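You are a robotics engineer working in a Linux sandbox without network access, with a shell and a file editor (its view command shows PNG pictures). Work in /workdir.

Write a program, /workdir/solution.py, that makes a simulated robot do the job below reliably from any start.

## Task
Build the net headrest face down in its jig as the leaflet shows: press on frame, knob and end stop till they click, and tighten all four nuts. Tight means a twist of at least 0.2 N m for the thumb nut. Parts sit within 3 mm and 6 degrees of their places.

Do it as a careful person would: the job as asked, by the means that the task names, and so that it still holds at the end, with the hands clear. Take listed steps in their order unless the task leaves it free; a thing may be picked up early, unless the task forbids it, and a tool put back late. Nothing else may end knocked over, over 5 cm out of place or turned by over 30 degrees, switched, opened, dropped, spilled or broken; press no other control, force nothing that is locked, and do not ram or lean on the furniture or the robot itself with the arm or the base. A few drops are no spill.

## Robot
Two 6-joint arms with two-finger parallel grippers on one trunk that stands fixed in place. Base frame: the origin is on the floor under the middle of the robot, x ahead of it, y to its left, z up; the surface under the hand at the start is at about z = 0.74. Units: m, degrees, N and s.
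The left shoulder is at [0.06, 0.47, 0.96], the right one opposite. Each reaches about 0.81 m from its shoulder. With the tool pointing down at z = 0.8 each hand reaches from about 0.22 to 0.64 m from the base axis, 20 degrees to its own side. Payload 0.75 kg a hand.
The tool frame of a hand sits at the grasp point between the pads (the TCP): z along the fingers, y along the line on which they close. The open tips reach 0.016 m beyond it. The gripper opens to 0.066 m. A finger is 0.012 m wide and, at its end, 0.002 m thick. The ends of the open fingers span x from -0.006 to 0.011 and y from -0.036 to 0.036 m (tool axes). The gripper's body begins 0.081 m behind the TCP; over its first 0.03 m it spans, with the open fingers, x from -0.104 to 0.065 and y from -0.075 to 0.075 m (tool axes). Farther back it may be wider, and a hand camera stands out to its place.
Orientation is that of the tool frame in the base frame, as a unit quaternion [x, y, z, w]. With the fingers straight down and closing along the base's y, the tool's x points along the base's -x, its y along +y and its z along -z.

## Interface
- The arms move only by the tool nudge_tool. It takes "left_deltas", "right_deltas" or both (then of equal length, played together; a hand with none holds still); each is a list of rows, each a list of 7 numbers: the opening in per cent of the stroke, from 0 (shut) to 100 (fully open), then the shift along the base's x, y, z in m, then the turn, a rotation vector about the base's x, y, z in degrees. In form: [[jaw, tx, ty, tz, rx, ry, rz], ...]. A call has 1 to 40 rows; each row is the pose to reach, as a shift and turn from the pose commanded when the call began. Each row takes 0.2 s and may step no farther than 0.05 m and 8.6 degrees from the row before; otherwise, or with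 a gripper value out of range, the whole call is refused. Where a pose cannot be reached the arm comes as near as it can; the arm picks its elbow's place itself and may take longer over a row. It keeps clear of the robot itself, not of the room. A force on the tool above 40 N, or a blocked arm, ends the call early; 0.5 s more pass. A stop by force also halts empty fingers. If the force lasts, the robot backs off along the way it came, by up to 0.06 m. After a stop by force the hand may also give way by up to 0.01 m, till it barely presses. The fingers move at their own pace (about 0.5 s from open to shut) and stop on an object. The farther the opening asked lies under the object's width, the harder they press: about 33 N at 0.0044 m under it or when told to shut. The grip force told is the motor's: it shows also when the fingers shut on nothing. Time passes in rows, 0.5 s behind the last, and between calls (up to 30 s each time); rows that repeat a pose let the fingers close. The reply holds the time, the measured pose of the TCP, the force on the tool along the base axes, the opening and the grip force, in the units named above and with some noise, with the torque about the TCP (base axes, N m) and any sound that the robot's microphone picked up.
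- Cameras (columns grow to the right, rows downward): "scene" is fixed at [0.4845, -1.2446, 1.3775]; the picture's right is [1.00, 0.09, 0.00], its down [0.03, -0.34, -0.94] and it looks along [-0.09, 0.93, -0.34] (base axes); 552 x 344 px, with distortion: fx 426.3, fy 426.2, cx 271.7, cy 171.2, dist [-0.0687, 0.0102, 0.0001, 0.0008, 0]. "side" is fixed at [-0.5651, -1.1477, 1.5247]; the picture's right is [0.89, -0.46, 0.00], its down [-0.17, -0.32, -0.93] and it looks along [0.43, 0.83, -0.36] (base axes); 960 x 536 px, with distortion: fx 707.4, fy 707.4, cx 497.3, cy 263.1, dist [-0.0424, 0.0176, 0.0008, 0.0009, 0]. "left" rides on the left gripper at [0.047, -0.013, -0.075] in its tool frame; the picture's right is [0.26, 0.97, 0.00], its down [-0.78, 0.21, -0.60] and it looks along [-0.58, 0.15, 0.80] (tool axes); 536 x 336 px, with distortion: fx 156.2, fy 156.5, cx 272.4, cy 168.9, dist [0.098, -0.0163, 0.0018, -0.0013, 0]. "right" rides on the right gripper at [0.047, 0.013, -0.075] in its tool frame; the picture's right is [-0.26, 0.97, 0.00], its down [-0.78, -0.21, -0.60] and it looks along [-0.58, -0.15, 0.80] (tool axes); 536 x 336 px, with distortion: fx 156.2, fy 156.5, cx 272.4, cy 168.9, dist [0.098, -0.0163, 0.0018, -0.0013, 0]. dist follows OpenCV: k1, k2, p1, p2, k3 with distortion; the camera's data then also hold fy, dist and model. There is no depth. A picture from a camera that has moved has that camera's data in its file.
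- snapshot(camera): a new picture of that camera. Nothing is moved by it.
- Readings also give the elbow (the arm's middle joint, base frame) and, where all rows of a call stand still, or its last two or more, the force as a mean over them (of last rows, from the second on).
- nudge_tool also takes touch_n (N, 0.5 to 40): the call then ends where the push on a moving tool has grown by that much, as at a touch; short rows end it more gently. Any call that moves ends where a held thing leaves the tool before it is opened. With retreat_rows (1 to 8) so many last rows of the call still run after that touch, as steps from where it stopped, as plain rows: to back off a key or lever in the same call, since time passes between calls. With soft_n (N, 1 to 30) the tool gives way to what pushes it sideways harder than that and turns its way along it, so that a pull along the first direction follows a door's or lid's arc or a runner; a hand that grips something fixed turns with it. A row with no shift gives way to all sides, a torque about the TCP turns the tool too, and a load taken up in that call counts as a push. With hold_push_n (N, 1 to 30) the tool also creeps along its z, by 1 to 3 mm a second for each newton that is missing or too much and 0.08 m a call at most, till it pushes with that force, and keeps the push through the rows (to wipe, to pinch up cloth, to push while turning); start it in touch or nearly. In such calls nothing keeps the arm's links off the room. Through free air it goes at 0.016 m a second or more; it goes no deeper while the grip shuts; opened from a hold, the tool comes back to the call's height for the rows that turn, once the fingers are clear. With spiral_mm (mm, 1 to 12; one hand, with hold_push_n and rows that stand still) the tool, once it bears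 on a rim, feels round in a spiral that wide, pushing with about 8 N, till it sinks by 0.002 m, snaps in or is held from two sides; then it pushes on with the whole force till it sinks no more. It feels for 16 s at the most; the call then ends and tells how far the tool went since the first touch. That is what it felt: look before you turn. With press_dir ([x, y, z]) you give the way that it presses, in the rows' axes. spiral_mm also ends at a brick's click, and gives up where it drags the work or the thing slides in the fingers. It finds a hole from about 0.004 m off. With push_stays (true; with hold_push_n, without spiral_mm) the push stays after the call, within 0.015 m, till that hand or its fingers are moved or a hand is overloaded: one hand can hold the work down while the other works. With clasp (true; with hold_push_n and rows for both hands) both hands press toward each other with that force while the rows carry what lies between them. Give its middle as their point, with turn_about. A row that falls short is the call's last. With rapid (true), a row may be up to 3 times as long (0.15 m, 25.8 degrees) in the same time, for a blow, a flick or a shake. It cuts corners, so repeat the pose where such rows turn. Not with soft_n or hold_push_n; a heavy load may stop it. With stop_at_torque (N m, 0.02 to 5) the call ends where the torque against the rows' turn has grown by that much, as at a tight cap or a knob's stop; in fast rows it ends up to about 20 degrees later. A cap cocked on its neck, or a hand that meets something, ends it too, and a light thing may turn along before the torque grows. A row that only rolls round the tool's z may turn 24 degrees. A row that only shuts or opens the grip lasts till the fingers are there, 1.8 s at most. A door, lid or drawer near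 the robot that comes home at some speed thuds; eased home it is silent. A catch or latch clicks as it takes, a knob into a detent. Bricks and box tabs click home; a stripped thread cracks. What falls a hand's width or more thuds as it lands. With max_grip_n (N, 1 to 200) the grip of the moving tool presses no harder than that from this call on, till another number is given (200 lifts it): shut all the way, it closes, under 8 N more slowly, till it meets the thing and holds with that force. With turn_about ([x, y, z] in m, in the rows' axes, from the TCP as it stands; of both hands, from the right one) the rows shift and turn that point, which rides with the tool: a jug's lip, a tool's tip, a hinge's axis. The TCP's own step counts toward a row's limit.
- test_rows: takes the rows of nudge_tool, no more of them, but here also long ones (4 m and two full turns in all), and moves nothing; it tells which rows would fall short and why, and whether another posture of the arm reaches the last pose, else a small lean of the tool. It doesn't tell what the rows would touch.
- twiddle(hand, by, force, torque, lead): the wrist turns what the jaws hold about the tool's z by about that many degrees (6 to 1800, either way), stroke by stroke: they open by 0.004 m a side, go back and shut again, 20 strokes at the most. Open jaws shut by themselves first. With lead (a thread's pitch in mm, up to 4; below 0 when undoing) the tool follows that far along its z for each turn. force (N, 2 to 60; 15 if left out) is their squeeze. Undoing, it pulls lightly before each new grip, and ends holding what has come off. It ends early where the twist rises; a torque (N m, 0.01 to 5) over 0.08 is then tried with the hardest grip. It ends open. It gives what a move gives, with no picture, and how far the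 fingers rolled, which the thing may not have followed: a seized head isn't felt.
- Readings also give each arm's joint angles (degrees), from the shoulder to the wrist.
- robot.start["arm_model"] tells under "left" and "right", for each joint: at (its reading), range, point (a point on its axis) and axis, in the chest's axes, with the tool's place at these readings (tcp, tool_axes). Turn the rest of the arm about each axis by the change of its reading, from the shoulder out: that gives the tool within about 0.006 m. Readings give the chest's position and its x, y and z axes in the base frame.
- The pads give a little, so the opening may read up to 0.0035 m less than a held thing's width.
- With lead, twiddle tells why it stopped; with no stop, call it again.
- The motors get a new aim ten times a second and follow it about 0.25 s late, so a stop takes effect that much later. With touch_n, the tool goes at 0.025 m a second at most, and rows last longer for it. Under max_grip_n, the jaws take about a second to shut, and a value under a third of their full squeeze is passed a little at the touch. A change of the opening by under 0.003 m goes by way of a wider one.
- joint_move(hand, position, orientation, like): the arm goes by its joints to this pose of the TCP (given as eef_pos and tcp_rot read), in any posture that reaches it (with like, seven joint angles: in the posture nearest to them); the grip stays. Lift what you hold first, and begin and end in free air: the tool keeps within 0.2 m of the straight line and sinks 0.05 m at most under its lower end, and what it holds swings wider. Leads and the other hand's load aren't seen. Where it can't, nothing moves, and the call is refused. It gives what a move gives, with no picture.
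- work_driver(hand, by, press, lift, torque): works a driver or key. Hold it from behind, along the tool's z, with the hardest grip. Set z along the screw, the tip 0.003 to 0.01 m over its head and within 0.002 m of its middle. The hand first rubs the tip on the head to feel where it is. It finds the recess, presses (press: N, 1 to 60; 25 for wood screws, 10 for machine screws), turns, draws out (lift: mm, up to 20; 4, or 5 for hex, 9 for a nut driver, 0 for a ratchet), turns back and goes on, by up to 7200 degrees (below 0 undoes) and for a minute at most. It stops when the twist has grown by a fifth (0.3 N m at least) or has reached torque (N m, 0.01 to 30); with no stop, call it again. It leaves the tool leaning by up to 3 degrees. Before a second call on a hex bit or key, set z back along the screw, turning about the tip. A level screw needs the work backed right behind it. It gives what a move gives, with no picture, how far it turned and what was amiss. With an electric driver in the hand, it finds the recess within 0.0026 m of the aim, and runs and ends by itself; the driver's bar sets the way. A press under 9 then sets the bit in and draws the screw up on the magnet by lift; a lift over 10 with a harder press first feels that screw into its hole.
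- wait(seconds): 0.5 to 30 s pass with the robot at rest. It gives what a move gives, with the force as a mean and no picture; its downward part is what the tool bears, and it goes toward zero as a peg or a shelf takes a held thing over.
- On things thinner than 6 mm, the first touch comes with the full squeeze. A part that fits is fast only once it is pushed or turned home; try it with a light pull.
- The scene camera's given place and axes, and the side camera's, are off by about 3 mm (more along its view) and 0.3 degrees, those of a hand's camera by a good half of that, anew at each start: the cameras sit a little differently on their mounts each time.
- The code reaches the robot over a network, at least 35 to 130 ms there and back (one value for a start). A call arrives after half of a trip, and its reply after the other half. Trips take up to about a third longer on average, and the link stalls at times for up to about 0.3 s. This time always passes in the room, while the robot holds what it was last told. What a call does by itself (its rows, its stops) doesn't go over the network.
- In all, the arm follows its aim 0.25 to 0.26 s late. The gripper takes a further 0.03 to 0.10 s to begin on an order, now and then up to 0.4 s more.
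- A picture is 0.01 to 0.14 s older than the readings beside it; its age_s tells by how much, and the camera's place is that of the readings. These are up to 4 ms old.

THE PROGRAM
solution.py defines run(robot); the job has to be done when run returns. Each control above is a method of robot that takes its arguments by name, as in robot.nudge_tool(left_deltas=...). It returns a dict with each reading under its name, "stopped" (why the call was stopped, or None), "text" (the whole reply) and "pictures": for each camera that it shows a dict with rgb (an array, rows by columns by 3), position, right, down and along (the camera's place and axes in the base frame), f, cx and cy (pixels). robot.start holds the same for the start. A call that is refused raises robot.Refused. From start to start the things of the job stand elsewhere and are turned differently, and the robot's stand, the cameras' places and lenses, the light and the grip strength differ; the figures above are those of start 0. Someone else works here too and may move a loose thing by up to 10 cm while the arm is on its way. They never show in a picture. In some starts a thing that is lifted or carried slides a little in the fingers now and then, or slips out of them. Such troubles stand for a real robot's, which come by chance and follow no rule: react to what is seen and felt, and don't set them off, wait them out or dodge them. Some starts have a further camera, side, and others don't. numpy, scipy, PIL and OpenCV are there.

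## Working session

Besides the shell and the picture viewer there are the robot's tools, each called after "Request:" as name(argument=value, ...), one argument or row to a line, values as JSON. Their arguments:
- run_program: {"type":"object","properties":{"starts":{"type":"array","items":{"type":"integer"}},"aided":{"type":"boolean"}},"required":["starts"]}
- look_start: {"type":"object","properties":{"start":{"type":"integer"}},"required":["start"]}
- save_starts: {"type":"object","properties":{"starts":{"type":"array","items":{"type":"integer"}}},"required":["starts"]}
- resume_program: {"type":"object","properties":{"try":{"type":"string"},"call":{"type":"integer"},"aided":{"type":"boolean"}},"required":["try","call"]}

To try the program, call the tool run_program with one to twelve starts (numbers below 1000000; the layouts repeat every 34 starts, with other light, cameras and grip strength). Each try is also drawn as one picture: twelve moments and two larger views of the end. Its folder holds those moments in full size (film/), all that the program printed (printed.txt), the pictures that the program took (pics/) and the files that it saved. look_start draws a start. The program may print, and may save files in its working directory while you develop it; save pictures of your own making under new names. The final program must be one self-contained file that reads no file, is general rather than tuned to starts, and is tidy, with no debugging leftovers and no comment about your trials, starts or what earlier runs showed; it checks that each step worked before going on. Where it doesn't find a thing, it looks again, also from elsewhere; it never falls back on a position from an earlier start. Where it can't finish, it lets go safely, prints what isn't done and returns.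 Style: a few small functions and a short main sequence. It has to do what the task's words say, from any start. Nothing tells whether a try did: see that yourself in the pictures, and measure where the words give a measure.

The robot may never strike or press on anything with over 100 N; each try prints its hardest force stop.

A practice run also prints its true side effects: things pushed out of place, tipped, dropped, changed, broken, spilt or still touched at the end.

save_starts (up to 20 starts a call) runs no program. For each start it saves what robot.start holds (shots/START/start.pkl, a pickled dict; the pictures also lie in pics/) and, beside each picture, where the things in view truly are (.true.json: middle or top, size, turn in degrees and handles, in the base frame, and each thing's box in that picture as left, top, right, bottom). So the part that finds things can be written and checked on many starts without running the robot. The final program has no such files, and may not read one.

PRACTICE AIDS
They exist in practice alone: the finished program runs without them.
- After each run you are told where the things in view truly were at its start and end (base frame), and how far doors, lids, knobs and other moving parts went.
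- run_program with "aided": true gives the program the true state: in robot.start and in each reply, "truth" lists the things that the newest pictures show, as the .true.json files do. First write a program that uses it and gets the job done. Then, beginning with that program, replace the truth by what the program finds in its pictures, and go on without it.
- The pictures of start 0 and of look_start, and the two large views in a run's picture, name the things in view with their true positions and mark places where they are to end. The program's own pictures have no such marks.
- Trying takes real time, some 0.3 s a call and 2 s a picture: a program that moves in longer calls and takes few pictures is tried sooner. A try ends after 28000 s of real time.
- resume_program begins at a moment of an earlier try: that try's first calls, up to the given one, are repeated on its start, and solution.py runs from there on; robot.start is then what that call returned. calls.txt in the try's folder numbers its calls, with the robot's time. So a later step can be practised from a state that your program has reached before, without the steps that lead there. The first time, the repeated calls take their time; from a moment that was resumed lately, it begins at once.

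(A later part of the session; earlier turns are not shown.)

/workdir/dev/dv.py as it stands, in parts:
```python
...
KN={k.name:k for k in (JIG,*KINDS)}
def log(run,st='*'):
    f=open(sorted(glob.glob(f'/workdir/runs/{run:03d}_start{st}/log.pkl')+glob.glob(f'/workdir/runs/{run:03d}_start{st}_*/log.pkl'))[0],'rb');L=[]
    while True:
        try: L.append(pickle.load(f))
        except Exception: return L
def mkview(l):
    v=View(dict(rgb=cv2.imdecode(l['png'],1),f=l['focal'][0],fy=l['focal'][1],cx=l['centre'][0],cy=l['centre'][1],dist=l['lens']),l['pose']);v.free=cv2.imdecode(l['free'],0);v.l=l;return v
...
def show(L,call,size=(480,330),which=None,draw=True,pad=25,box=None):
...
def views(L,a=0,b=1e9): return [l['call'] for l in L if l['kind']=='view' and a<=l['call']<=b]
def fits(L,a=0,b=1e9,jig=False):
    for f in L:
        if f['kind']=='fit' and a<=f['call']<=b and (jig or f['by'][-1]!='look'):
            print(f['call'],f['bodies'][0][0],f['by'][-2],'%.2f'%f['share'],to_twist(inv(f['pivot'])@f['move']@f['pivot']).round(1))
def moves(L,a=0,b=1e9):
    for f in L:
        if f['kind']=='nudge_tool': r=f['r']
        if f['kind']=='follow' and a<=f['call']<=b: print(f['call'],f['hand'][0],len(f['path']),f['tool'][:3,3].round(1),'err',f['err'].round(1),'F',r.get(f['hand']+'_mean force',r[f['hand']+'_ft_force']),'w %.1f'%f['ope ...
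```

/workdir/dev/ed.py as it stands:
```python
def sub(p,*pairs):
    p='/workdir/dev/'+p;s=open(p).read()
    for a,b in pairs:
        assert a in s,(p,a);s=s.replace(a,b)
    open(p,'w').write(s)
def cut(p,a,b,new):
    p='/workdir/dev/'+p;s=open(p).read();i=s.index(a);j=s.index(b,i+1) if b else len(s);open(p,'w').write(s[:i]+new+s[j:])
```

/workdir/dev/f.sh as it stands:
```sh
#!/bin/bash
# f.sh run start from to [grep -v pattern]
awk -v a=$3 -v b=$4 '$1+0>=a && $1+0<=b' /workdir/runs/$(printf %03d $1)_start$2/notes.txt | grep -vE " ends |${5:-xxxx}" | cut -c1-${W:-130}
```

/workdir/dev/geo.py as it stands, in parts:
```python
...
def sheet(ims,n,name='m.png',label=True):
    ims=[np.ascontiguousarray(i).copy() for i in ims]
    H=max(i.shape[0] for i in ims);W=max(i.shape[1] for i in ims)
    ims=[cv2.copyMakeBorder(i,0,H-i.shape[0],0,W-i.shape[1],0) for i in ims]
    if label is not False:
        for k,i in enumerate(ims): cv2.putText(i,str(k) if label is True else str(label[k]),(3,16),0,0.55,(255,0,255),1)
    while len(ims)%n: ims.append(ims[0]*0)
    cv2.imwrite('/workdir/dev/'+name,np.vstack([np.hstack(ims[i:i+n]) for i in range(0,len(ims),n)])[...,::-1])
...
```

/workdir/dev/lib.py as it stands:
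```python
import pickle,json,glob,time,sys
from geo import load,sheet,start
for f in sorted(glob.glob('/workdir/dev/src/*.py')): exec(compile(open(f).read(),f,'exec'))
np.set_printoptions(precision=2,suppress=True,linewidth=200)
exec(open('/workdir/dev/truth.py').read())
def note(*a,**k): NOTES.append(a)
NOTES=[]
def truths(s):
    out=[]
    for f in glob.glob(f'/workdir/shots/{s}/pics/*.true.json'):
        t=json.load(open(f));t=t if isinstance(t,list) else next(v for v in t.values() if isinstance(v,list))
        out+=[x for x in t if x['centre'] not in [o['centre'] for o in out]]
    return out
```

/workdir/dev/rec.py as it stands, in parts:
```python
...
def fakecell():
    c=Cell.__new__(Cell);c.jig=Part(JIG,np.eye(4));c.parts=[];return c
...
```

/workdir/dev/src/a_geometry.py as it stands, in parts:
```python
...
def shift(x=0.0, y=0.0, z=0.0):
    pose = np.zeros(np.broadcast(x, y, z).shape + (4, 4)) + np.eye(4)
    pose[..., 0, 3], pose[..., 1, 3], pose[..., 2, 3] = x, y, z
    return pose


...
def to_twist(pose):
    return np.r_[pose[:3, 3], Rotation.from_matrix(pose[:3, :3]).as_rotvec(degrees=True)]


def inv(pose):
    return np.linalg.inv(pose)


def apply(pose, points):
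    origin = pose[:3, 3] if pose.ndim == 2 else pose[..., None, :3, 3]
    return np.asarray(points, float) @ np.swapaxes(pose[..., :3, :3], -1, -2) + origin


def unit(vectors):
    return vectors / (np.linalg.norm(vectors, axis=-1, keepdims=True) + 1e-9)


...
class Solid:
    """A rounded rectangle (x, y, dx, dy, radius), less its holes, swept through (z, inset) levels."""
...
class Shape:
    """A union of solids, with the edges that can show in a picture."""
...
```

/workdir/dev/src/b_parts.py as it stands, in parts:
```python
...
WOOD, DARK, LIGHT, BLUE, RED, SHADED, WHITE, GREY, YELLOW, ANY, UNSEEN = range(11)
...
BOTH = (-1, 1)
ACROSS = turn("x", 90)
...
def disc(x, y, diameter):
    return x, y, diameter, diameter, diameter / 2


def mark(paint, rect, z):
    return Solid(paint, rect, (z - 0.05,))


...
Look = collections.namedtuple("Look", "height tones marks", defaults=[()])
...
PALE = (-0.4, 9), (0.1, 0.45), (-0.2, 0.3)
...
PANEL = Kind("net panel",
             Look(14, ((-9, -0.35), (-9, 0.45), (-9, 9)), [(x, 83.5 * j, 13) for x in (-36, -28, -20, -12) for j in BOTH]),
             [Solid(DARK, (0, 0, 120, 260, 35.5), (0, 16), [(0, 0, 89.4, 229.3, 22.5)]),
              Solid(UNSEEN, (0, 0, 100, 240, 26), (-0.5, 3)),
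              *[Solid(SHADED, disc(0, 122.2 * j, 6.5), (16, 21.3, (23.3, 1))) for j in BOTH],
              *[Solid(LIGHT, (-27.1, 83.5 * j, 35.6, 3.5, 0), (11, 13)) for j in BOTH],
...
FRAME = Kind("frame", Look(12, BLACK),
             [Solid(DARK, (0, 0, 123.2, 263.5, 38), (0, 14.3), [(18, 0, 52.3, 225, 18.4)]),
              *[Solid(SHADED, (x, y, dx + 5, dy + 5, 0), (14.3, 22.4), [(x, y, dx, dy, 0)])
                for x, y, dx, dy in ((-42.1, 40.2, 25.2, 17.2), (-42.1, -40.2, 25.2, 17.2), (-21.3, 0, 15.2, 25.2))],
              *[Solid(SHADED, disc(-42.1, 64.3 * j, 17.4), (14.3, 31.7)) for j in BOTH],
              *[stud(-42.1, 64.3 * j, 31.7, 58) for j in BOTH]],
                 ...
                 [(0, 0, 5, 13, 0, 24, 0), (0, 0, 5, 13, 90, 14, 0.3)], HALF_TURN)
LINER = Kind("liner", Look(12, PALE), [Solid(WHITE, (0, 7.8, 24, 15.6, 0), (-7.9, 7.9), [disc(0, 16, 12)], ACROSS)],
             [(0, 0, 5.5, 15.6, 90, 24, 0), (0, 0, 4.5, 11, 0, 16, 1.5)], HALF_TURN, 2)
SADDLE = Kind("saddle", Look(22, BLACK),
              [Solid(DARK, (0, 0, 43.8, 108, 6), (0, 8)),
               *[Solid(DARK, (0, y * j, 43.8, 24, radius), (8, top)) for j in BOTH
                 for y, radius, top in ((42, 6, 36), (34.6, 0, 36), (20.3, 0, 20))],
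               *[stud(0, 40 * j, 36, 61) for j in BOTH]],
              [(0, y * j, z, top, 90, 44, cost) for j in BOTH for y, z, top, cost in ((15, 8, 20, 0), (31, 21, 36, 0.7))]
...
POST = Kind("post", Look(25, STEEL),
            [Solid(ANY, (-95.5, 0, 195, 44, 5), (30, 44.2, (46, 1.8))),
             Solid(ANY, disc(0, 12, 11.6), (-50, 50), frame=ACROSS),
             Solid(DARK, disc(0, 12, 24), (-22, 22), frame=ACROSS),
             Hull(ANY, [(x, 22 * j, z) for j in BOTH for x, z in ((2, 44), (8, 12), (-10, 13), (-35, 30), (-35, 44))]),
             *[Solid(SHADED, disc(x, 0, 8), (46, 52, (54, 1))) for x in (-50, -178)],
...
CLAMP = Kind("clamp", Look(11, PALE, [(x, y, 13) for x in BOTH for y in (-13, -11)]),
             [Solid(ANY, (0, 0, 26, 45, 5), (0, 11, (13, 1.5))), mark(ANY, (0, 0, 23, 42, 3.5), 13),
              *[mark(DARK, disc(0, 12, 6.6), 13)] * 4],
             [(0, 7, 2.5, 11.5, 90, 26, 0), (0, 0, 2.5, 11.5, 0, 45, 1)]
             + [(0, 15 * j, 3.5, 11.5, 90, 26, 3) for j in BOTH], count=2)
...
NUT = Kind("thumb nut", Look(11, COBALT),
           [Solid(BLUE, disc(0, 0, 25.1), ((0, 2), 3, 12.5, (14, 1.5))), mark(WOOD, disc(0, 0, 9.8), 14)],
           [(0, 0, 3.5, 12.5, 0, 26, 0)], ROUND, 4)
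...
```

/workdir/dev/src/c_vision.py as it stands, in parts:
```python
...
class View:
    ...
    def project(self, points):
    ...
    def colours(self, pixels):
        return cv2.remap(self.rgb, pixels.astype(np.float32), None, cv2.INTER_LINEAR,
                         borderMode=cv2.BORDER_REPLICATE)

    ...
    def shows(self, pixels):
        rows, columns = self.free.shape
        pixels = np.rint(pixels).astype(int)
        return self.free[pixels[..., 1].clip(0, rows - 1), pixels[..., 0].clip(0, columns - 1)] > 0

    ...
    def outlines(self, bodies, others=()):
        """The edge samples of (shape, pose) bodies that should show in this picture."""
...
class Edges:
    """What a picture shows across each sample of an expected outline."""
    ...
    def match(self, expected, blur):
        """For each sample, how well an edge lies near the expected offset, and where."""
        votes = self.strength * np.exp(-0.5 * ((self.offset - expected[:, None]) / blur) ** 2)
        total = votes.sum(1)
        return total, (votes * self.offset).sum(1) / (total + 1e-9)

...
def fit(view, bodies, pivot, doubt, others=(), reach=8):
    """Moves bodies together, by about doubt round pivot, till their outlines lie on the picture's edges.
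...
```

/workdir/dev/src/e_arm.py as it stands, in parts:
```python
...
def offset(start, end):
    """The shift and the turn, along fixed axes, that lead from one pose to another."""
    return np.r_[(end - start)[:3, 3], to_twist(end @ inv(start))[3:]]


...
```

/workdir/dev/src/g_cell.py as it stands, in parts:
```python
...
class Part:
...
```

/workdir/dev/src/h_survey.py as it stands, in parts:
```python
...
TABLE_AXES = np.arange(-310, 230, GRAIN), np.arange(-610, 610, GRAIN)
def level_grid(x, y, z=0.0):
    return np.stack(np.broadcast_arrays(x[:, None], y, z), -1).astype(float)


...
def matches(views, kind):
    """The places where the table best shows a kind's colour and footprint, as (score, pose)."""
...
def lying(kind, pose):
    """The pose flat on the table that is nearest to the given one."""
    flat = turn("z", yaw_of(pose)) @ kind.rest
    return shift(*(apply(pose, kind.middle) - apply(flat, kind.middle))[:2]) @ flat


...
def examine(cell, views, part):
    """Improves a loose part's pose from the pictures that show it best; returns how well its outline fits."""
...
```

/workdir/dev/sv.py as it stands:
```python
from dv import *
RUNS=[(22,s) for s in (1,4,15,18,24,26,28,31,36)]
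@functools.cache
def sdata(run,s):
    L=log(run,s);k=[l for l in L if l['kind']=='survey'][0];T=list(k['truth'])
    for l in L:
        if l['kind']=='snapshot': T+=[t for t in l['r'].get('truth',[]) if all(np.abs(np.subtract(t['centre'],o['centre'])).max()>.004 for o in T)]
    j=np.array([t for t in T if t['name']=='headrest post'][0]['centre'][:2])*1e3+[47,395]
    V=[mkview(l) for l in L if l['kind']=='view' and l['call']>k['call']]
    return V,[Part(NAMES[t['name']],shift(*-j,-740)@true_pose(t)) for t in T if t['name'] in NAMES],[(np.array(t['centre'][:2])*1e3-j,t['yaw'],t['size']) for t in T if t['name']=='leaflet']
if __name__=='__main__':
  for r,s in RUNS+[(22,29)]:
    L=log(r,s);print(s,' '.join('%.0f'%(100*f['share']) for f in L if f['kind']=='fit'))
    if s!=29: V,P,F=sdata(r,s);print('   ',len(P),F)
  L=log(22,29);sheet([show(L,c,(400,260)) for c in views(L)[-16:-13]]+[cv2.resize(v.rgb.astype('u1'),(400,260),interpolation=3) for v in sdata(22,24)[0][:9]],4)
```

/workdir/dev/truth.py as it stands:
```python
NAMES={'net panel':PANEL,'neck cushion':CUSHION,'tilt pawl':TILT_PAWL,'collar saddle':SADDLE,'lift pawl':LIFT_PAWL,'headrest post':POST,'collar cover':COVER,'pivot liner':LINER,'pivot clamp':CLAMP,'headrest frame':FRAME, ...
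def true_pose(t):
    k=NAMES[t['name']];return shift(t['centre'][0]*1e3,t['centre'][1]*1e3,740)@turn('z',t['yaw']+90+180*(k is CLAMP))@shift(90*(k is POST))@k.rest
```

```bash
cd /workdir/dev
./f.sh 23 35 284 356 "found" | grep -E " in |down|truth|^(285|287|289|291|294)"; cat > q.py <<'E'
from dv import *
L=log(23,35);o=[]
for c in (285,291,300,312): o+=[show(L,c,(440,330),box=(190,130,330,235)),show(L,c,(440,330),draw=False,box=(190,130,330,235))]
sheet(o[:6],3);fits(L,287,300);moves(L,290,299)
for l in L:
    if l['kind']=='snapshot' and l['call'] in(291,294,297,300): print([(t['name'],t['centre'],t['tilt'],t['yaw']) for t in l['r']['truth'] if t['name'] in('pivot liner','headrest frame') and t['centre'][2]>.76])
E
python q.py
```

```text
285 691s held [0.3 0.3 -0.1 0.0 -0.5 -0.0] 0.58 [1.5 0.3 -2.1 0.0 -2.2 -0.2] 0.60
287 697s held [0.3 0.1 -0.0 -0.0 -0.0 -0.1] 0.64 [1.5 0.2 -1.9 0.0 -2.2 -0.2] 0.66
289 699s held [0.4 0.0 -0.1 -0.0 -0.4 -0.0] 0.75 [1.5 0.2 -2.1 -0.0 -1.5 -0.0] 0.84
291 701s held [0.4 -0.0 -0.1 -0.1 -1.0 0.0] 0.78 [1.6 0.1 -2.3 -0.1 -2.1 0.0] 0.90
292 704s in [0.0 0.0] [0.8 2.1 6.3 0.3 0.1 -0.1] 5.20
294 705s held [0.4 0.0 -0.1 -0.0 -1.0 -0.1] 0.76 [1.6 0.2 -2.4 -0.0 -2.4 -0.0] 0.88
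295 708s in [-0.3 0.3] [0.8 0.8 6.2 0.2 -0.3 -0.4] 5.20
298 712s in [0.1 -0.6] [2.8 1.8 7.2 0.7 -0.7 -0.2] 5.20
301 716s in [0.5 0.6] [0.3 0.8 6.1 0.1 -0.0 0.0] 5.20
304 720s in [-0.9 -0.2] [-0.5 0.3 2.9 0.2 0.2 0.0] 5.20
307 724s in [0.8 -0.5] [0.8 1.0 6.3 0.4 0.0 0.0] 5.20
310 728s in [-0.3 1.1] [0.1 1.7 6.2 0.3 0.2 -0.4] 5.20
313 732s in [-0.5 -1.1] [-1.3 -0.6 3.1 0.2 0.1 0.0] 5.20
316 736s in [1.2 0.4] [1.3 1.9 6.8 0.3 0.1 0.2] 5.20
319 740s in [-1.2 0.5] [-1.0 0.4 2.8 0.2 0.2 -0.2] 5.20
322 744s in [0.6 -1.3] [3.0 -0.9 6.9 0.4 -0.4 -0.0] 5.20
325 748s in [0.4 1.4] [1.2 1.2 6.9 0.0 0.0 -0.4] 5.20
328 752s in [-1.4 -0.8] [-0.9 -0.3 2.7 0.1 -0.0 -0.1] 5.20
331 756s in [1.6 -0.4] [4.6 2.1 7.3 0.5 -0.6 -0.3] 5.20
334 760s in [-1.0 1.4] [0.1 1.0 6.0 0.2 -0.1 -0.2] 5.20
337 764s in [-0.2 -1.7] [-0.6 -0.6 3.0 0.1 0.1 -0.0] 5.20
340 768s in [1.4 1.2] [1.0 2.0 6.7 0.3 0.0 -0.1] 5.20
343 773s in [-1.9 0.1] [-0.7 -0.3 3.2 -0.1 0.0 -0.3] 5.20
346 777s in [1.4 -1.3] [3.0 0.6 7.2 0.3 -0.1 -0.3] 5.20
349 781s in [-0.1 2.0] [0.6 1.2 6.3 -0.0 -0.0 -0.2] 5.20
352 785s in [-1.3 -1.5] [-0.5 -0.3 2.8 0.2 0.1 -0.3] 5.20
355 789s in [2.0 0.3] [4.7 1.5 6.8 0.5 -0.4 0.0] 5.20
355 789s truth [113.0 -207.0 8.0] 197.00 0 [0.0 16.0]
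355 789s truth [-37.0 -39.0 60.0] 0.00 1 [52.0 68.0]
356 789s truth [113.0 -207.0 8.0] 197.00 0 [0.0 16.0]
356 789s truth [-36.0 -38.0 58.0] 0.00 1 [50.0 66.0]
287 liner track_held 0.64 [ 0.3  0.1 -0.  -0.  -0.  -0.1]
287 liner track_held 0.66 [ 1.5  0.2 -1.9  0.  -2.2 -0.2]
287 frame sight 0.55 [-1.  -0.6 -0.8 -0.  -0.2  0.2]
289 liner track_held 0.75 [ 0.4  0.  -0.1 -0.  -0.4 -0. ]
289 liner track_held 0.84 [ 1.5  0.2 -2.1 -0.  -1.5 -0. ]
289 frame sight 0.57 [-1.1 -0.2 -0.6 -0.  -0.2  0.2]
291 liner track_held 0.78 [ 0.4 -0.  -0.1 -0.1 -1.   0. ]
291 liner track_held 0.90 [ 1.6  0.1 -2.3 -0.1 -2.1  0. ]
291 frame sight 0.58 [-1.  -0.2 -0.8 -0.  -0.1  0.2]
294 liner track_held 0.76 [ 0.4  0.  -0.1 -0.  -1.  -0.1]
294 liner track_held 0.88 [ 1.6  0.2 -2.4 -0.  -2.4 -0. ]
294 frame sight 0.62 [-1.3 -1.1 -0.6 -0.1 -0.1  0. ]
297 liner track_held 0.75 [ 0.4  0.1 -0.1 -0.  -1.1 -0.1]
297 liner track_held 0.87 [ 1.6  0.2 -2.3 -0.  -2.5  0. ]
297 frame sight 0.61 [-1.5 -1.3 -0.6 -0.  -0.1  0.1]
300 liner track_held 0.72 [ 0.4 -0.  -0.1 -0.  -0.9 -0. ]
300 liner track_held 0.85 [ 1.7  0.1 -2.5 -0.1 -2.3  0.1]
300 frame sight 0.60 [-1.4 -1.3 -0.5 -0.  -0.1  0.2]
290 r 2 [-41.8 -42.3  70.5] err [-1.   0.9 -2.1  0.1  0.3 -0.1] F [-4.1, -2.9, 1.0] w 23.2
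292 r 3 [-40.1 -41.4  70.1] err [ 0.8  1.9  8.1  0.3  0.1 -0.1] F [-2.6, -2.1, 13.4] w 23.2
293 r 3 [-40.1 -42.6  73.9] err [ 1.1  0.4  1.6  0.1 -0.1  0.1] F [0.0, 0.1, 2.0] w 23.2
295 r 4 [-40.  -41.8  70.1] err [ 1.   0.4  8.   0.2 -0.3 -0.4] F [-6.0, -5.3, 11.4] w 23.2
296 r 3 [-39.1 -42.   73.7] err [ 1.4  1.1  1.2  0.3 -0.3  0. ] F [-0.2, 0.4, 2.5] w 23.2
298 r 4 [-37.9 -40.7  71.1] err [ 2.5  2.1  9.   0.7 -0.7 -0.2] F [1.3, 0.6, 10.5] w 23.2
299 r 3 [-40.4 -40.9  73.8] err [-0.5  0.7  1.4  0.1 -0.2  0. ] F [1.1, 1.0, 3.0] w 23.2
[('pivot liner', [0.488, -0.07, 0.797], 1, -90.0), ('headrest frame', [0.53, -0.031, 0.795], 0, -90.0)]
[('pivot liner', [0.49, -0.07, 0.801], 1, -90.0), ('headrest frame', [0.531, -0.03, 0.795], 0, -90.0)]
[('pivot liner', [0.491, -0.069, 0.801], 1, -90.0), ('headrest frame', [0.531, -0.03, 0.795], 0, -90.0)]
[('pivot liner', [0.489, -0.069, 0.801], 1, -90.0), ('headrest frame', [0.531, -0.03, 0.795], 0, -90.0)]
```

View /workdir/dev/m.png

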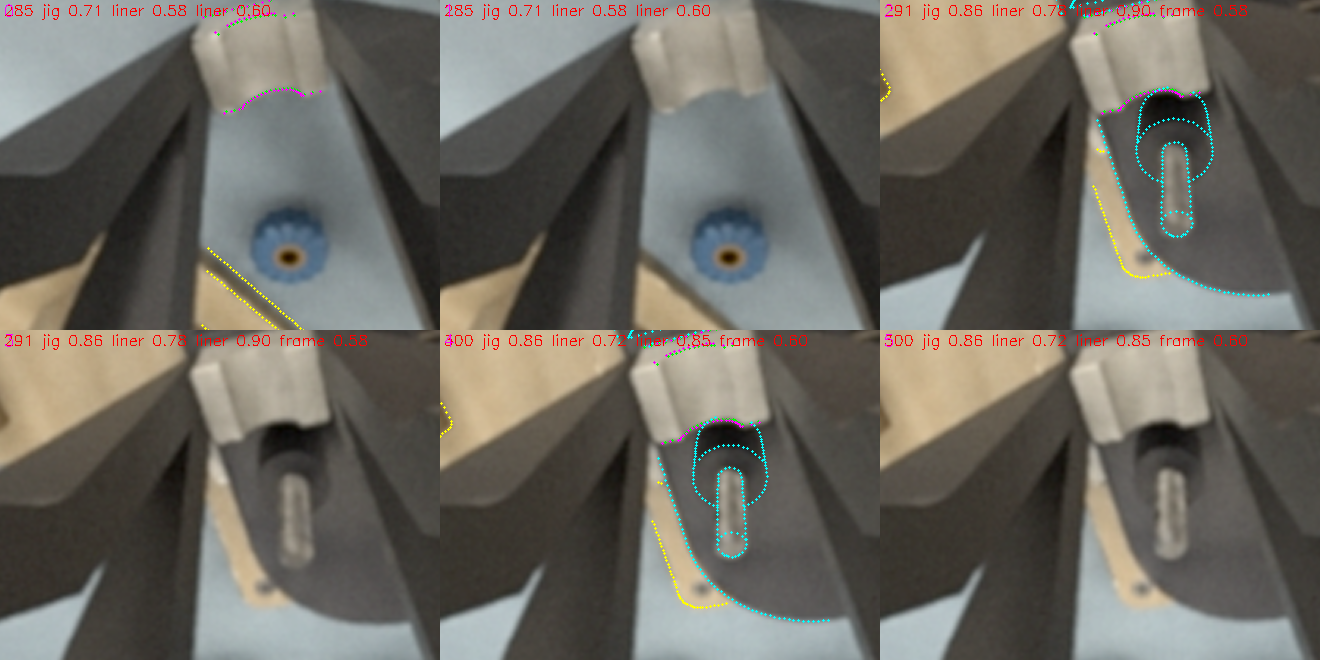

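```bash
cd /workdir/dev; cat > ins.py <<'E'
import re,sys,glob,collections
R=collections.defaultdict(list)
for f in sorted(glob.glob(f'/workdir/runs/{int(sys.argv[1]):03d}_start*/notes.txt')):
    s=f.split('start')[1][:-10];o=''
    for l in open(f):
        w=l.split()
        if len(w)<3: continue
        v=[x.split() for x in re.findall(r'\[(.*?)\]',l)]
        if w[2]=='plan': name=' '.join(l.split('[')[0].split()[3:-2]);o=''
        if w[2]=='in' and len(o)<60: o+=' '+v[1][2]
        if w[2]=='down': o+='>'+v[0][2]
        if w[2]=='rest': R[name].append(f"{s}:{o} ={v[0][2]}/{w[-1]}")
for k,v in R.items(): print(k,' | '.join(v))
E
python ins.py 23
```

```text
net panel 35: 5.2>2.5 4.3>0.3 =-1.0/0.85 | 36: 1.0>-1.4 =-1.2/0.60 | 42: 3.2>2.6 5.4>3.0 6.0>4.0 5.5>3.9 3.4>3.3 14.7 1.8>-1.0 =-0.5/0.84 | 52: 0.3>-2.2 =-2.4/0.88 | 58: 3.5>2.5 1.9>0.0 =-2.1/0.89 | 60: 1.3>-0.1 =-1.6/0.88 | 63: 1.8>-1.6 =-1.1/0.77
cushion 35: 6.0>5.6 =2.0/0.90 | 42: 9.4>6.5 =1.7/0.89 | 58: 12.1 6.0>5.0 =1.8/0.92 | 60: 8.9>9.2 9.4>9.7 8.4>6.7 =1.8/0.94 | 63: 6.2>4.0 =2.4/0.93
frame 35: 3.6>0.6 =0.0/0.60 | 42: 1.5>1.6 =1.6/0.62 | 58: 4.6>0.2 =-0.4/0.59 | 60: 2.8>1.1 =1.3/0.58 | 63: 3.1>0.9 =1.2/0.59
tilt pawl 35: -0.0>0.6 =0.1/0.88 | 42: -2.8>0.6 =-0.3/0.86 | 58: 3.6 -1.4>3.0 =-0.8/0.85 | 60: 4.0 4.5 4.7 5.4 1.2>2.9 =0.5/0.84 | 63: -1.7>1.8 =0.2/0.93
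liner 42: -1.1>3.0 =0.2/0.97 | 42: 0.3>3.1 =0.6/0.97 | 58: 1.6>1.3 =-0.1/0.97 | 58: 6.2 0.2>3.1 =0.8/0.87 | 60: 0.8>1.5 =0.0/0.92 | 60: 5.7 2.2>2.5 =0.7/0.91 | 63: 6.2 -0.2>2.1 =-0.2/0.97 | 63: 6.1 5.9 -0.8>2.1 =0.1/0.96
saddle 42: 0.3>0.5 =-0.4/0.80 | 58: 1.6>0.7 =0.4/0.83 | 60: 0.7>0.6 =0.8/0.75 | 63: 0.3>0.5 =-0.2/0.83
lift pawl 42: 1.3>1.1 =-0.8/0.75 | 58: 5.7>6.1 5.6>0.9 =0.3/0.63 | 60: 6.8>4.8 4.0>0.3 =1.5/0.65 | 63: 5.8>4.9 5.2>0.3 =0.0/0.58
post 42: 7.3>0.9 =0.7/0.69 | 58: 9.1>1.1 =0.2/0.72 | 60: 9.1>1.0 =0.2/0.69 | 63: 6.4>0.9 =-0.3/0.67
clamp 58: 19.5>-1.1 =-5.6/0.60 | 58: 18.7>1.0 =-4.0/0.67 | 60: 16.9>-2.2 =-4.3/0.63 | 60: 17.2>-1.8 =-3.8/0.78 | 63: 26.2 25.1 17.7>-3.1 =-6.8/0.85 | 63: 21.4>-1.6 =-4.0/0.52
cover 60: 16.2>0.1 =0.1/0.86 | 63: 15.0>-0.4 =-0.1/0.86
thumb nut 60: 11.8 6.0>5.9 =0.1/0.65 | 60: 6.8>5.8 =1.1/0.68 | 60: 5.6>5.7 =-0.8/0.67 | 60: 5.6>5.8 =-2.0/0.69 | 63: 6.8>5.8 =-0.5/0.72 | 63: 6.2>6.0 =0.2/0.80 | 63: 8.2>5.5 =1.0/0.54 | 63: 5.1>5.1 =0.5/0.57
```

```bash
cd /workdir/dev; cat > mo.py <<'E'
from dv import *
def data(name,by,runs,step=1):
    D=[]
    for r,s in runs:
        L=log(r,s);V={l['call']:l for l in L if l['kind']=='view'};seen=set()
        for f in L:
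            if f['kind']=='fit' and f['bodies'][0][0]==name and f['by'][-2] in by and f['share']>.25 and f['pic'] not in seen:
                seen.add(f['pic']);D.append((V[f['pic']],f,s))
    o=[]
    for l,f,s in D[::step]: v=mkview(l);v.pose=f['pose'];o.append((v,f,s))
    return o
R23=[(23,s) for s in (42,58,60,63,35)]
def score(shape,D,flat=True):
    sh=[]
    for v,f,s in D:
        p=f['move']@f['bodies'][0][1];k=KN[f['bodies'][0][0]];p=lying(k,p)
        sh.append(fit(v,[(shape,p)],shift(*apply(p,k.middle)),[1.5,1.5,.2,.1,.1,3],(),5)[1])
    return np.array(sh)
def tune(mk,p,D):
    p=np.array(p,float);best=score(Shape(*mk(*p)),D).mean();print(p,best)
    for st in (.8,.4):
        for i in range(len(p)):
            for d in (st,-st):
                while True:
                    q=p.copy();q[i]+=d
                    if q[i]<.05: break
                    s=score(Shape(*mk(*q)),D).mean()
                    if s>best+.001: best,p=s,q
                    else: break
    print(p,best,np.sort(score(Shape(*mk(*p)),D))[:6],flush=True)
if __name__=='__main__':
  if sys.argv[1]=='a':
    D=data('clamp',['pick_up'],R23,2);print(len(D))
    tune(lambda w,l,r,c,hy,hd:[Solid(ANY,(0,0,w,l,r),(0,13-c,(13,c))),mark(ANY,(0,0,w-2*c-.2,l-2*c-.2,max(r-c,.5)),13),*[mark(DARK,disc(0,hy,hd),13)]*4],[26,45,5,1.5,12,6.6],D)
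  else:
    D=data('liner',['pick_up'],R23,2);print(len(D))
    tune(lambda w,h,d,g,gz:[Solid(WHITE, (0, h/2, w, h, 0), (-d/2, d/2), [disc(0, gz, g)], ACROSS)],[24,15.6,15.8,12,16],D)
E
(python mo.py a > a.txt 2>&1 & python mo.py b > b.txt 2>&1; wait); cat a.txt b.txt; python - <<'E'
from lib import *
for t in truths(8): print(t['name'],t['size'],t['yaw'],[k for k in t if k not in('name','size','yaw','centre')])
E
```

```text
23
[26.  45.   5.   1.5 12.   6.6] 0.607242737842881
[25.6 44.2  5.   1.5 11.6  6.6] 0.6427314320404995 [0.6  0.6  0.6  0.61 0.62 0.62]
14
[24.  15.6 15.8 12.  16. ] 0.7888936971418667
[24.  14.8 15.8 13.6 16. ] 0.7964058358524646 [0.6  0.67 0.68 0.7  0.72 0.74]
net panel [0.26, 0.12, 0.023] -3.0 ['tilt', 'foot_top_z', 'box']
neck cushion [0.16, 0.028, 0.022] -168.0 ['tilt', 'foot_top_z', 'box']
tilt pawl [0.024, 0.014, 0.014] -166.0 ['tilt', 'foot_top_z', 'box']
collar saddle [0.108, 0.044, 0.061] -3.0 ['tilt', 'foot_top_z', 'box']
lift pawl [0.026, 0.075, 0.012] 61.0 ['tilt', 'foot_top_z', 'box']
headrest post [0.1, 0.205, 0.054] -90.0 ['tilt', 'foot_top_z', 'box']
collar cover [0.108, 0.044, 0.012] 19.0 ['tilt', 'foot_top_z', 'box']
pivot liner [0.016, 0.024, 0.016] -93.0 ['tilt', 'foot_top_z', 'box']
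pivot clamp [0.045, 0.026, 0.013] 72.0 ['tilt', 'foot_top_z']
pivot liner [0.016, 0.024, 0.016] -77.0 ['tilt', 'foot_top_z', 'box']
pivot clamp [0.045, 0.026, 0.013] -19.0 ['tilt', 'foot_top_z', 'box']
headrest frame [0.264, 0.124, 0.058] 10.0 ['tilt', 'foot_top_z', 'box']
coat knob [0.028, 0.028, 0.028] -76.0 ['tilt', 'foot_top_z', 'box']
end stop [0.022, 0.022, 0.014] 164.0 ['tilt', 'foot_top_z', 'box']
thumb nut [0.026, 0.026, 0.014] -175.0 ['tilt', 'foot_top_z', 'box']
thumb nut [0.026, 0.026, 0.014] -154.0 ['tilt', 'foot_top_z', 'box']
```

```bash
cd /workdir/dev; cat >> mo.py <<'E'
def vis(v,shape,p,size=(260,260),pad=8):
    rows=v.outlines([(shape,p)]);e=Edges(v,rows,3);found=e.match(np.zeros(len(rows)),.7)[0]
    lo,hi=e.pixels.min(0)-pad,e.pixels.max(0)+pad;k=(np.array(size)/(hi-lo)).min();o=np.array(size)/2-k*(lo+hi)/2
    im=cv2.warpAffine(v.rgb.astype('u1'),np.array([[k,0,o[0]],[0,k,o[1]]]),size,flags=cv2.INTER_CUBIC)
    for u,f in zip((e.pixels*k+o).round().astype(int),found): cv2.circle(im,tuple(map(int,u)),1,(0,200,0) if f>.5 else (255,0,0),-1)
    return im
E
cat > q.py <<'E'
from mo import *
o=[]
for name,n in (('clamp',10),('liner',5)):
  D=data(name,['pick_up'],R23,1)
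  for v,f,s in D[1::len(D)//n][:n]:
    k=KN[name];p=lying(k,f['move']@f['bodies'][0][1]);m,sh,_=fit(v,[(k.shape,p)],shift(*apply(p,k.middle)),[1.5,1.5,.2,.1,.1,3],(),5);o.append(vis(v,k.shape,m@p))
sheet(o,5)
E
python q.py
```

```text
(no output)
```

View /workdir/dev/m.png

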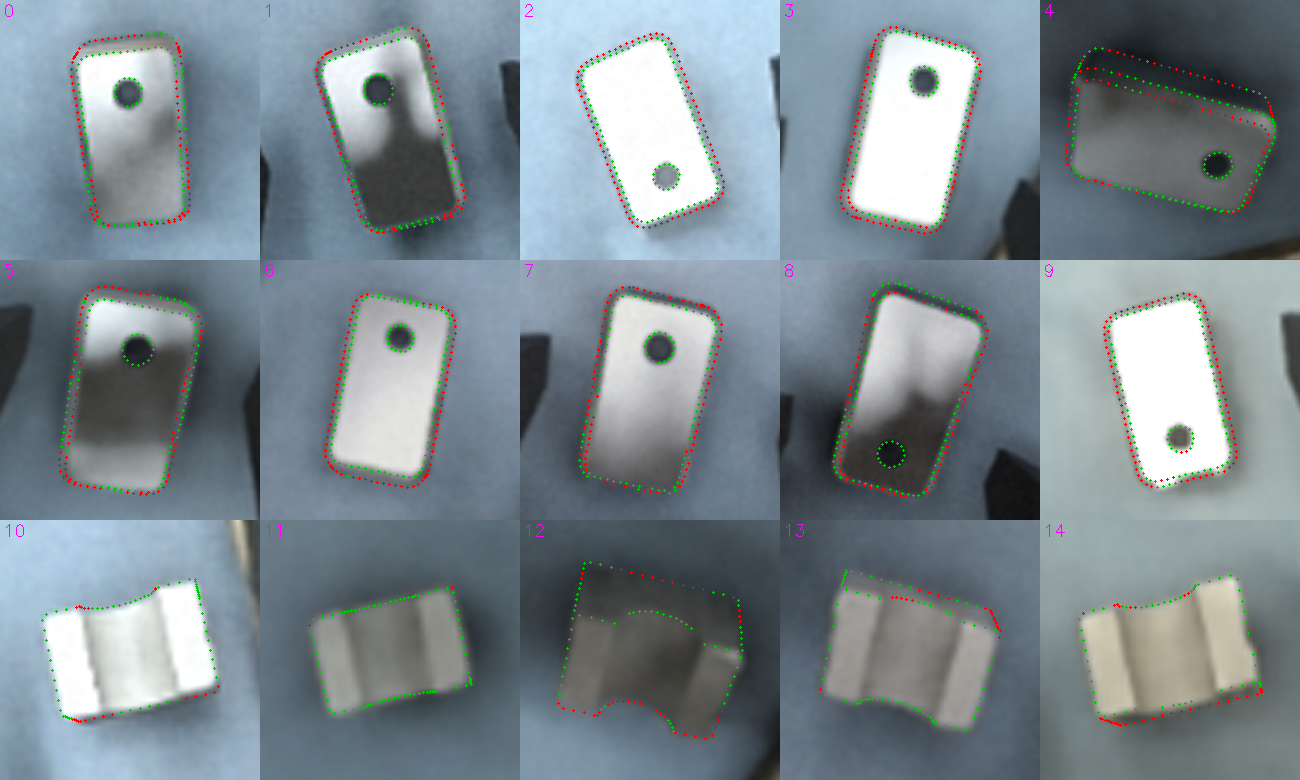

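```bash
cd /workdir/dev; cat > q.py <<'E'
from mo import *
def ev(name,variants):
    D=data(name,['pick_up'],R23,2);Rr=data(name,['fit_part'],R23);H=data(name,['track_held'],R23,3)
    for n,sol in variants.items():
        sh=Shape(*sol);a=score(sh,D)
        z=np.array([offset(f['bodies'][0][1],fit(v,[(sh,f['bodies'][0][1])],f['pivot'],f['doubt'],B(f['others']))[0]@f['bodies'][0][1])[2] for v,f,s in Rr])
        h=[fit(v,[(sh,f['bodies'][0][1])],f['pivot'],[3,.6,3,1.5,7,1.5],B(f['others']),20) for v,f,s in H];t=np.array([to_twist(inv(f['pivot'])@m[0]@f['pivot']) for m,(v,f,s) in zip(h,H)])
        print(name,n,'pick %.2f %.2f'%(a.mean(),a.min()),'rest z',z.round(1),'held %.2f'%np.mean([m[1] for m in h]),np.median(t,0)[::2].round(1),t.std(0)[::2].round(1),flush=True)
hole=[mark(DARK,disc(0,11.8,6.5),13)]*4
if sys.argv[1]=='a': ev('clamp',dict(now=CLAMP.shape.solids,
 taper=[Solid(ANY,(0,0,26,45,5),(0,(13,1.4))),*hole],
 tapermark=[Solid(ANY,(0,0,26,45,5),(0,(13,1.3))),mark(ANY,(0,0,23,42,3.5),13),*hole],
 mark2=[Solid(ANY,(0,0,26,45,5),(0,11,(13,1.4))),*[mark(ANY,(0,0,23,42,3.5),13)]*2,*hole]))
else: ev('liner',dict(now=LINER.shape.solids,
 big=[Solid(WHITE,(0,8,24,16,0),(-8.1,8.1),[disc(0,16.5,13.4)],ACROSS)],
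 lands=[Solid(WHITE,(0,8,24,16,0),(-8,8),[disc(0,16.5,13.2)],ACROSS),*[mark(LIGHT,(9.3*i,0,5.2,15.8,.5),16) for i in BOTH]],
 lands2=[Solid(WHITE,(0,7.9,24,15.8,0),(-8.1,8.1),[disc(0,16,12.8)],ACROSS),*[mark(LIGHT,(9.2*i,0,5.4,16,.5),15.8) for i in BOTH]]))
E
(python q.py a > a.txt 2>&1 & python q.py b > b.txt 2>&1; wait); cat a.txt b.txt
```

```text
clamp now pick 0.60 0.54 rest z [-2.2 -0.5 -2.2 -0.9 -3.9 -4.4] held 0.72 [-0.5  1.2  0.4] [1.  2.  1.9]
clamp taper pick 0.67 0.53 rest z [-1.9 -1.7 -0.4 -0.1 -2.8 -2. ] held 0.77 [-0.6  1.6  0.2] [1.2 2.5 2.9]
clamp tapermark pick 0.68 0.49 rest z [-0.7  0.5  0.4 -0.  -1.6 -1.8] held 0.75 [-0.4  1.   0.6] [1.3 2.5 3.3]
clamp mark2 pick 0.64 0.54 rest z [-0.6  0.3 -0.1  0.1 -2.1 -2.9] held 0.75 [-0.5  0.8 -0.3] [1.2 1.5 1.8]
liner now pick 0.79 0.57 rest z [ 0.2  0.6 -0.1  0.8  0.   0.7 -0.2  0.1] held 0.83 [ 0.9 -2.2 -1.6] [1.1 1.7 2.9]
liner big pick 0.76 0.57 rest z [-0.4 -0.3 -0.5 -0.1 -1.   0.1 -0.8 -0.7] held 0.79 [ 0.4 -0.6 -1.9] [0.8 1.  2.7]
liner lands pick 0.78 0.60 rest z [ 0.2 -0.1 -0.8  0.2 -0.8  0.1 -0.6 -0.5] held 0.69 [ 0.3  0.  -2. ] [0.8 1.1 4. ]
liner lands2 pick 0.80 0.61 rest z [ 0.4  0.  -0.6  0.3 -0.7  0.2 -0.6 -0.4] held 0.73 [ 0.1  0.2 -1.9] [0.7 0.8 3.5]
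```

```bash
cd /workdir/dev; python - <<'E'
from ed import *
sub('src/b_parts.py',("""(0, 11, (13, 1.5))), mark(ANY, (0, 0, 23, 42, 3.5), 13),
              *[mark(DARK, disc(0, 12, 6.6), 13)] * 4],""","""(0, 11, (13, 1.4))), *[mark(ANY, (0, 0, 23, 42, 3.5), 13)] * 2,
              *[mark(DARK, disc(0, 11.8, 6.5), 13)] * 4],"""),
("""Look(12, PALE), [Solid(WHITE, (0, 7.8, 24, 15.6, 0), (-7.9, 7.9), [disc(0, 16, 12)], ACROSS)],""","""Look(12, PALE),
             [Solid(WHITE, (0, 7.9, 24, 15.8, 0), (-8.1, 8.1), [disc(0, 16, 12.8)], ACROSS),
              *[mark(LIGHT, (9.2 * i, 0, 5.4, 16, 0.5), 15.8) for i in BOTH]],"""))
sub('sv.py',("RUNS=[(22,s) for s in (1,4,15,18,24,26,28,31,36)]","RUNS=[(22,s) for s in (1,4,15,18,24,26,28,31,36)];NEW=[(23,s) for s in (61,36,35,42,52,63,58,60)]"),
("    V=[mkview(l) for l in L if l['kind']=='view' and l['call']>k['call']]","    V=[mkview(l) for l in L if l['kind']=='view' and end>=l['call']>k['call']]"),
("    for l in L:\n        if l['kind']=='snapshot':","    end=([int(l.split()[0]) for l in open(f'/workdir/runs/{run:03d}_start{s}/notes.txt') if ' leaflet ' in l]+[9999])[0]\n    for l in L:\n        if l['kind']=='snapshot' and l['call']<=end:"))
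E
cat >> dv.py <<'E'
def mosaic(V,z=12,g=None,k=1):
    g=level_grid(*TABLE_AXES,z) if g is None else g;tot=0;W=1e-6
    for view in V:
        rays, pixels = view.pose[:3, 3] - g, view.project(g)
        w = view.shows(pixels) * unit(rays)[..., 2] ** 6 * 270 ** 2 / (rays ** 2).sum(-1);tot=tot+view.colours(pixels)/view.table_colour*[130,150,170]*w[...,None];W=W+w
    return cv2.resize((tot/W[...,None]).clip(0,255).astype('u1')[::-1,::-1],None,fx=k,fy=k)
E
cat > q.py <<'E'
from rec import *
o=[]
for r,s in NEW:
    V,P,F=sdata(r,s);o.append(mosaic(V));c=fakecell();t=[]
    for k in (PANEL,FRAME,POST,SADDLE,CLAMP,NUT,LINER):
      M=list(matches(V,k))
      for p in [p for p in P if p.kind is k]:
        m=[(sc,q) for sc,q in M if np.linalg.norm(apply(q,k.middle)-apply(p.pose,k.middle))<25]
        e=examine(c,V,Part(k,m[0][1])) if m else 0
        if not m or m[0][0]+e<1.4: t.append(f"{k.name[-5:]} {m[0][0] if m else 0:.2f}+{e:.2f}({examine(c,V,Part(k,p.pose)):.2f})")
    print(s,*t)
sheet(o[:6],2)
E
python q.py
```

```text
61 frame 0.69+0.64(0.64) post 0.79+0.26(0.47) addle 0.66+0.64(0.70) b nut 0.70+0.64(0.64) b nut 0.69+0.56(0.56)
36 post 0.82+0.48(0.48) addle 0.57+0.67(0.68) b nut 0.62+0.39(0.39) b nut 0.74+0.59(0.64)
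35 post 0.63+0.29(0.38) addle 0.63+0.73(0.73) b nut 0.68+0.61(0.61)
42 post 0.84+0.26(0.61) addle 0.57+0.73(0.73)
52 panel 0.71+0.60(0.70) frame 0.78+0.61(0.61) post 0.86+0.52(0.52) addle 0.66+0.31(0.65) b nut 0.66+0.70(0.71)
63 post 0.81+0.29(0.63) addle 0.55+0.73(0.73) clamp 0.69+0.12(0.56)
58
60 addle 0.63+0.72(0.72) clamp 0.91+0.47(0.62) b nut 0.68+0.69(0.70)
```

View /workdir/dev/m.png

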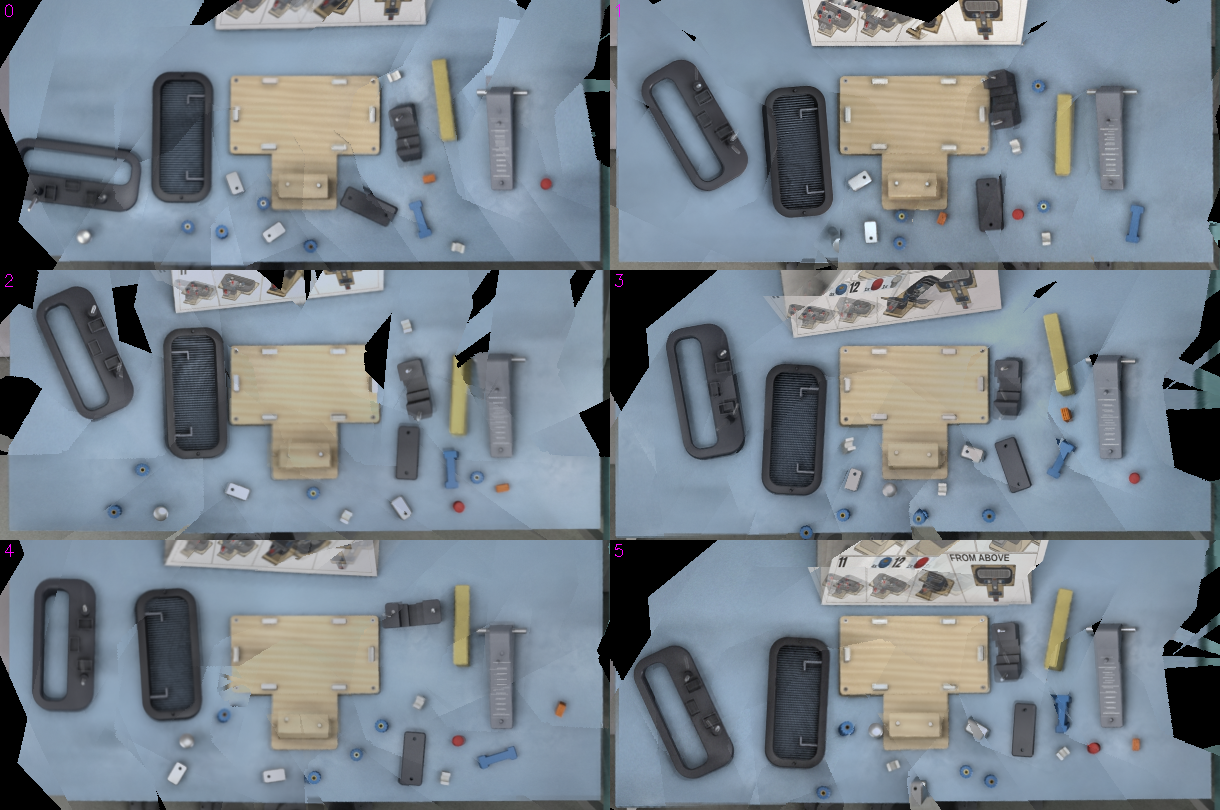

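```bash
cd /workdir/dev; ./f.sh 23 52 110 119 "found|held"; cat > q.py <<'E'
from dv import *
L=log(23,52);o=[show(L,c,(440,300),1) for c in (127,129)]
L=log(23,42);o+=[show(L,c,(440,300)) for c in (94,96)];o+=[show(L,c,(440,300),1) for c in (188,192)]
L=log(23,58);o+=[show(L,c,(440,300),draw=False) for c in views(L,424,440)[:3]]
sheet(o,3)
E
python q.py; ./f.sh 23 42 85 100 found; ./f.sh 23 42 186 196 found
```

```text
111 281s in [0.0 0.0] [0.1 1.0 0.3 0.2 0.1 -0.2] 9
113 283s down [1.1 -0.5 -2.2 0.5 -0.3 0.0] 0.00 0
116 286s rest [1.0 0.3 -2.4 -0.2 -0.8 0.1] 0.88
116 286s truth [1.0 -1.0 21.0] 0.00 0 [10.0 33.0]
116 286s == step 1 cushion cpu 31
116 286s plan cover right 0.63 [0.0 6.3 19.4] [90.0 0.0 -156.0] [15.5 -237.8 0.0]
119 303s seen [0.0 0.2 0.2 -0.0 -0.0 0.0] 0.97
85 234s seen [0.9 0.5 -0.9 -0.1 -0.0 -0.1] 0.90
87 236s seen [0.4 0.2 -0.8 0.1 0.2 -0.1] 0.79
89 238s seen [-0.1 -0.2 -0.7 0.1 0.0 0.0] 0.71
90 240s at grip [-0.6 0.7 -0.4 0.2 0.0 -0.0]
91 242s width 15.40 15.30 [-0.3 0.1 0.0 -0.0 0.0 -0.0]
93 244s held [1.2 0.2 0.4 0.2 -1.0 0.6] 0.67 [2.0 0.4 1.8 0.6 -1.5 0.9] 0.71
96 259s held [-0.0 -0.3 0.0 -0.1 2.5 -0.4] 0.62 [-4.0 0.8 4.0 0.6 0.5 0.5] 0.90
98 261s held [-0.4 0.1 0.1 0.1 0.0 0.1] 0.87 [-0.5 0.1 0.3 0.3 0.0 0.2] 0.87
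100 263s held [-0.4 0.1 0.1 0.1 0.1 0.1] 0.88 [-0.9 0.2 0.3 0.4 0.0 0.2] 0.86
186 411s seen [-0.1 -0.3 0.1 0.0 -0.0 -0.2] 0.84
188 412s seen [-0.1 -0.1 0.1 0.0 0.0 -0.2] 0.80
189 414s at grip [0.4 -0.4 1.3 -0.0 -0.3 0.1]
190 416s width 22.90 24.00 [0.3 -0.3 0.8 -0.1 -0.2 0.1]
192 418s held [0.3 -0.0 0.0 -0.0 -0.2 0.1] 0.65 [-3.6 -0.1 5.3 -0.0 11.9 0.1] 0.92
194 422s held [0.3 -0.0 0.0 -0.1 -0.2 0.2] 0.80 [0.2 -0.0 0.3 -0.1 -0.1 0.2] 0.81
```

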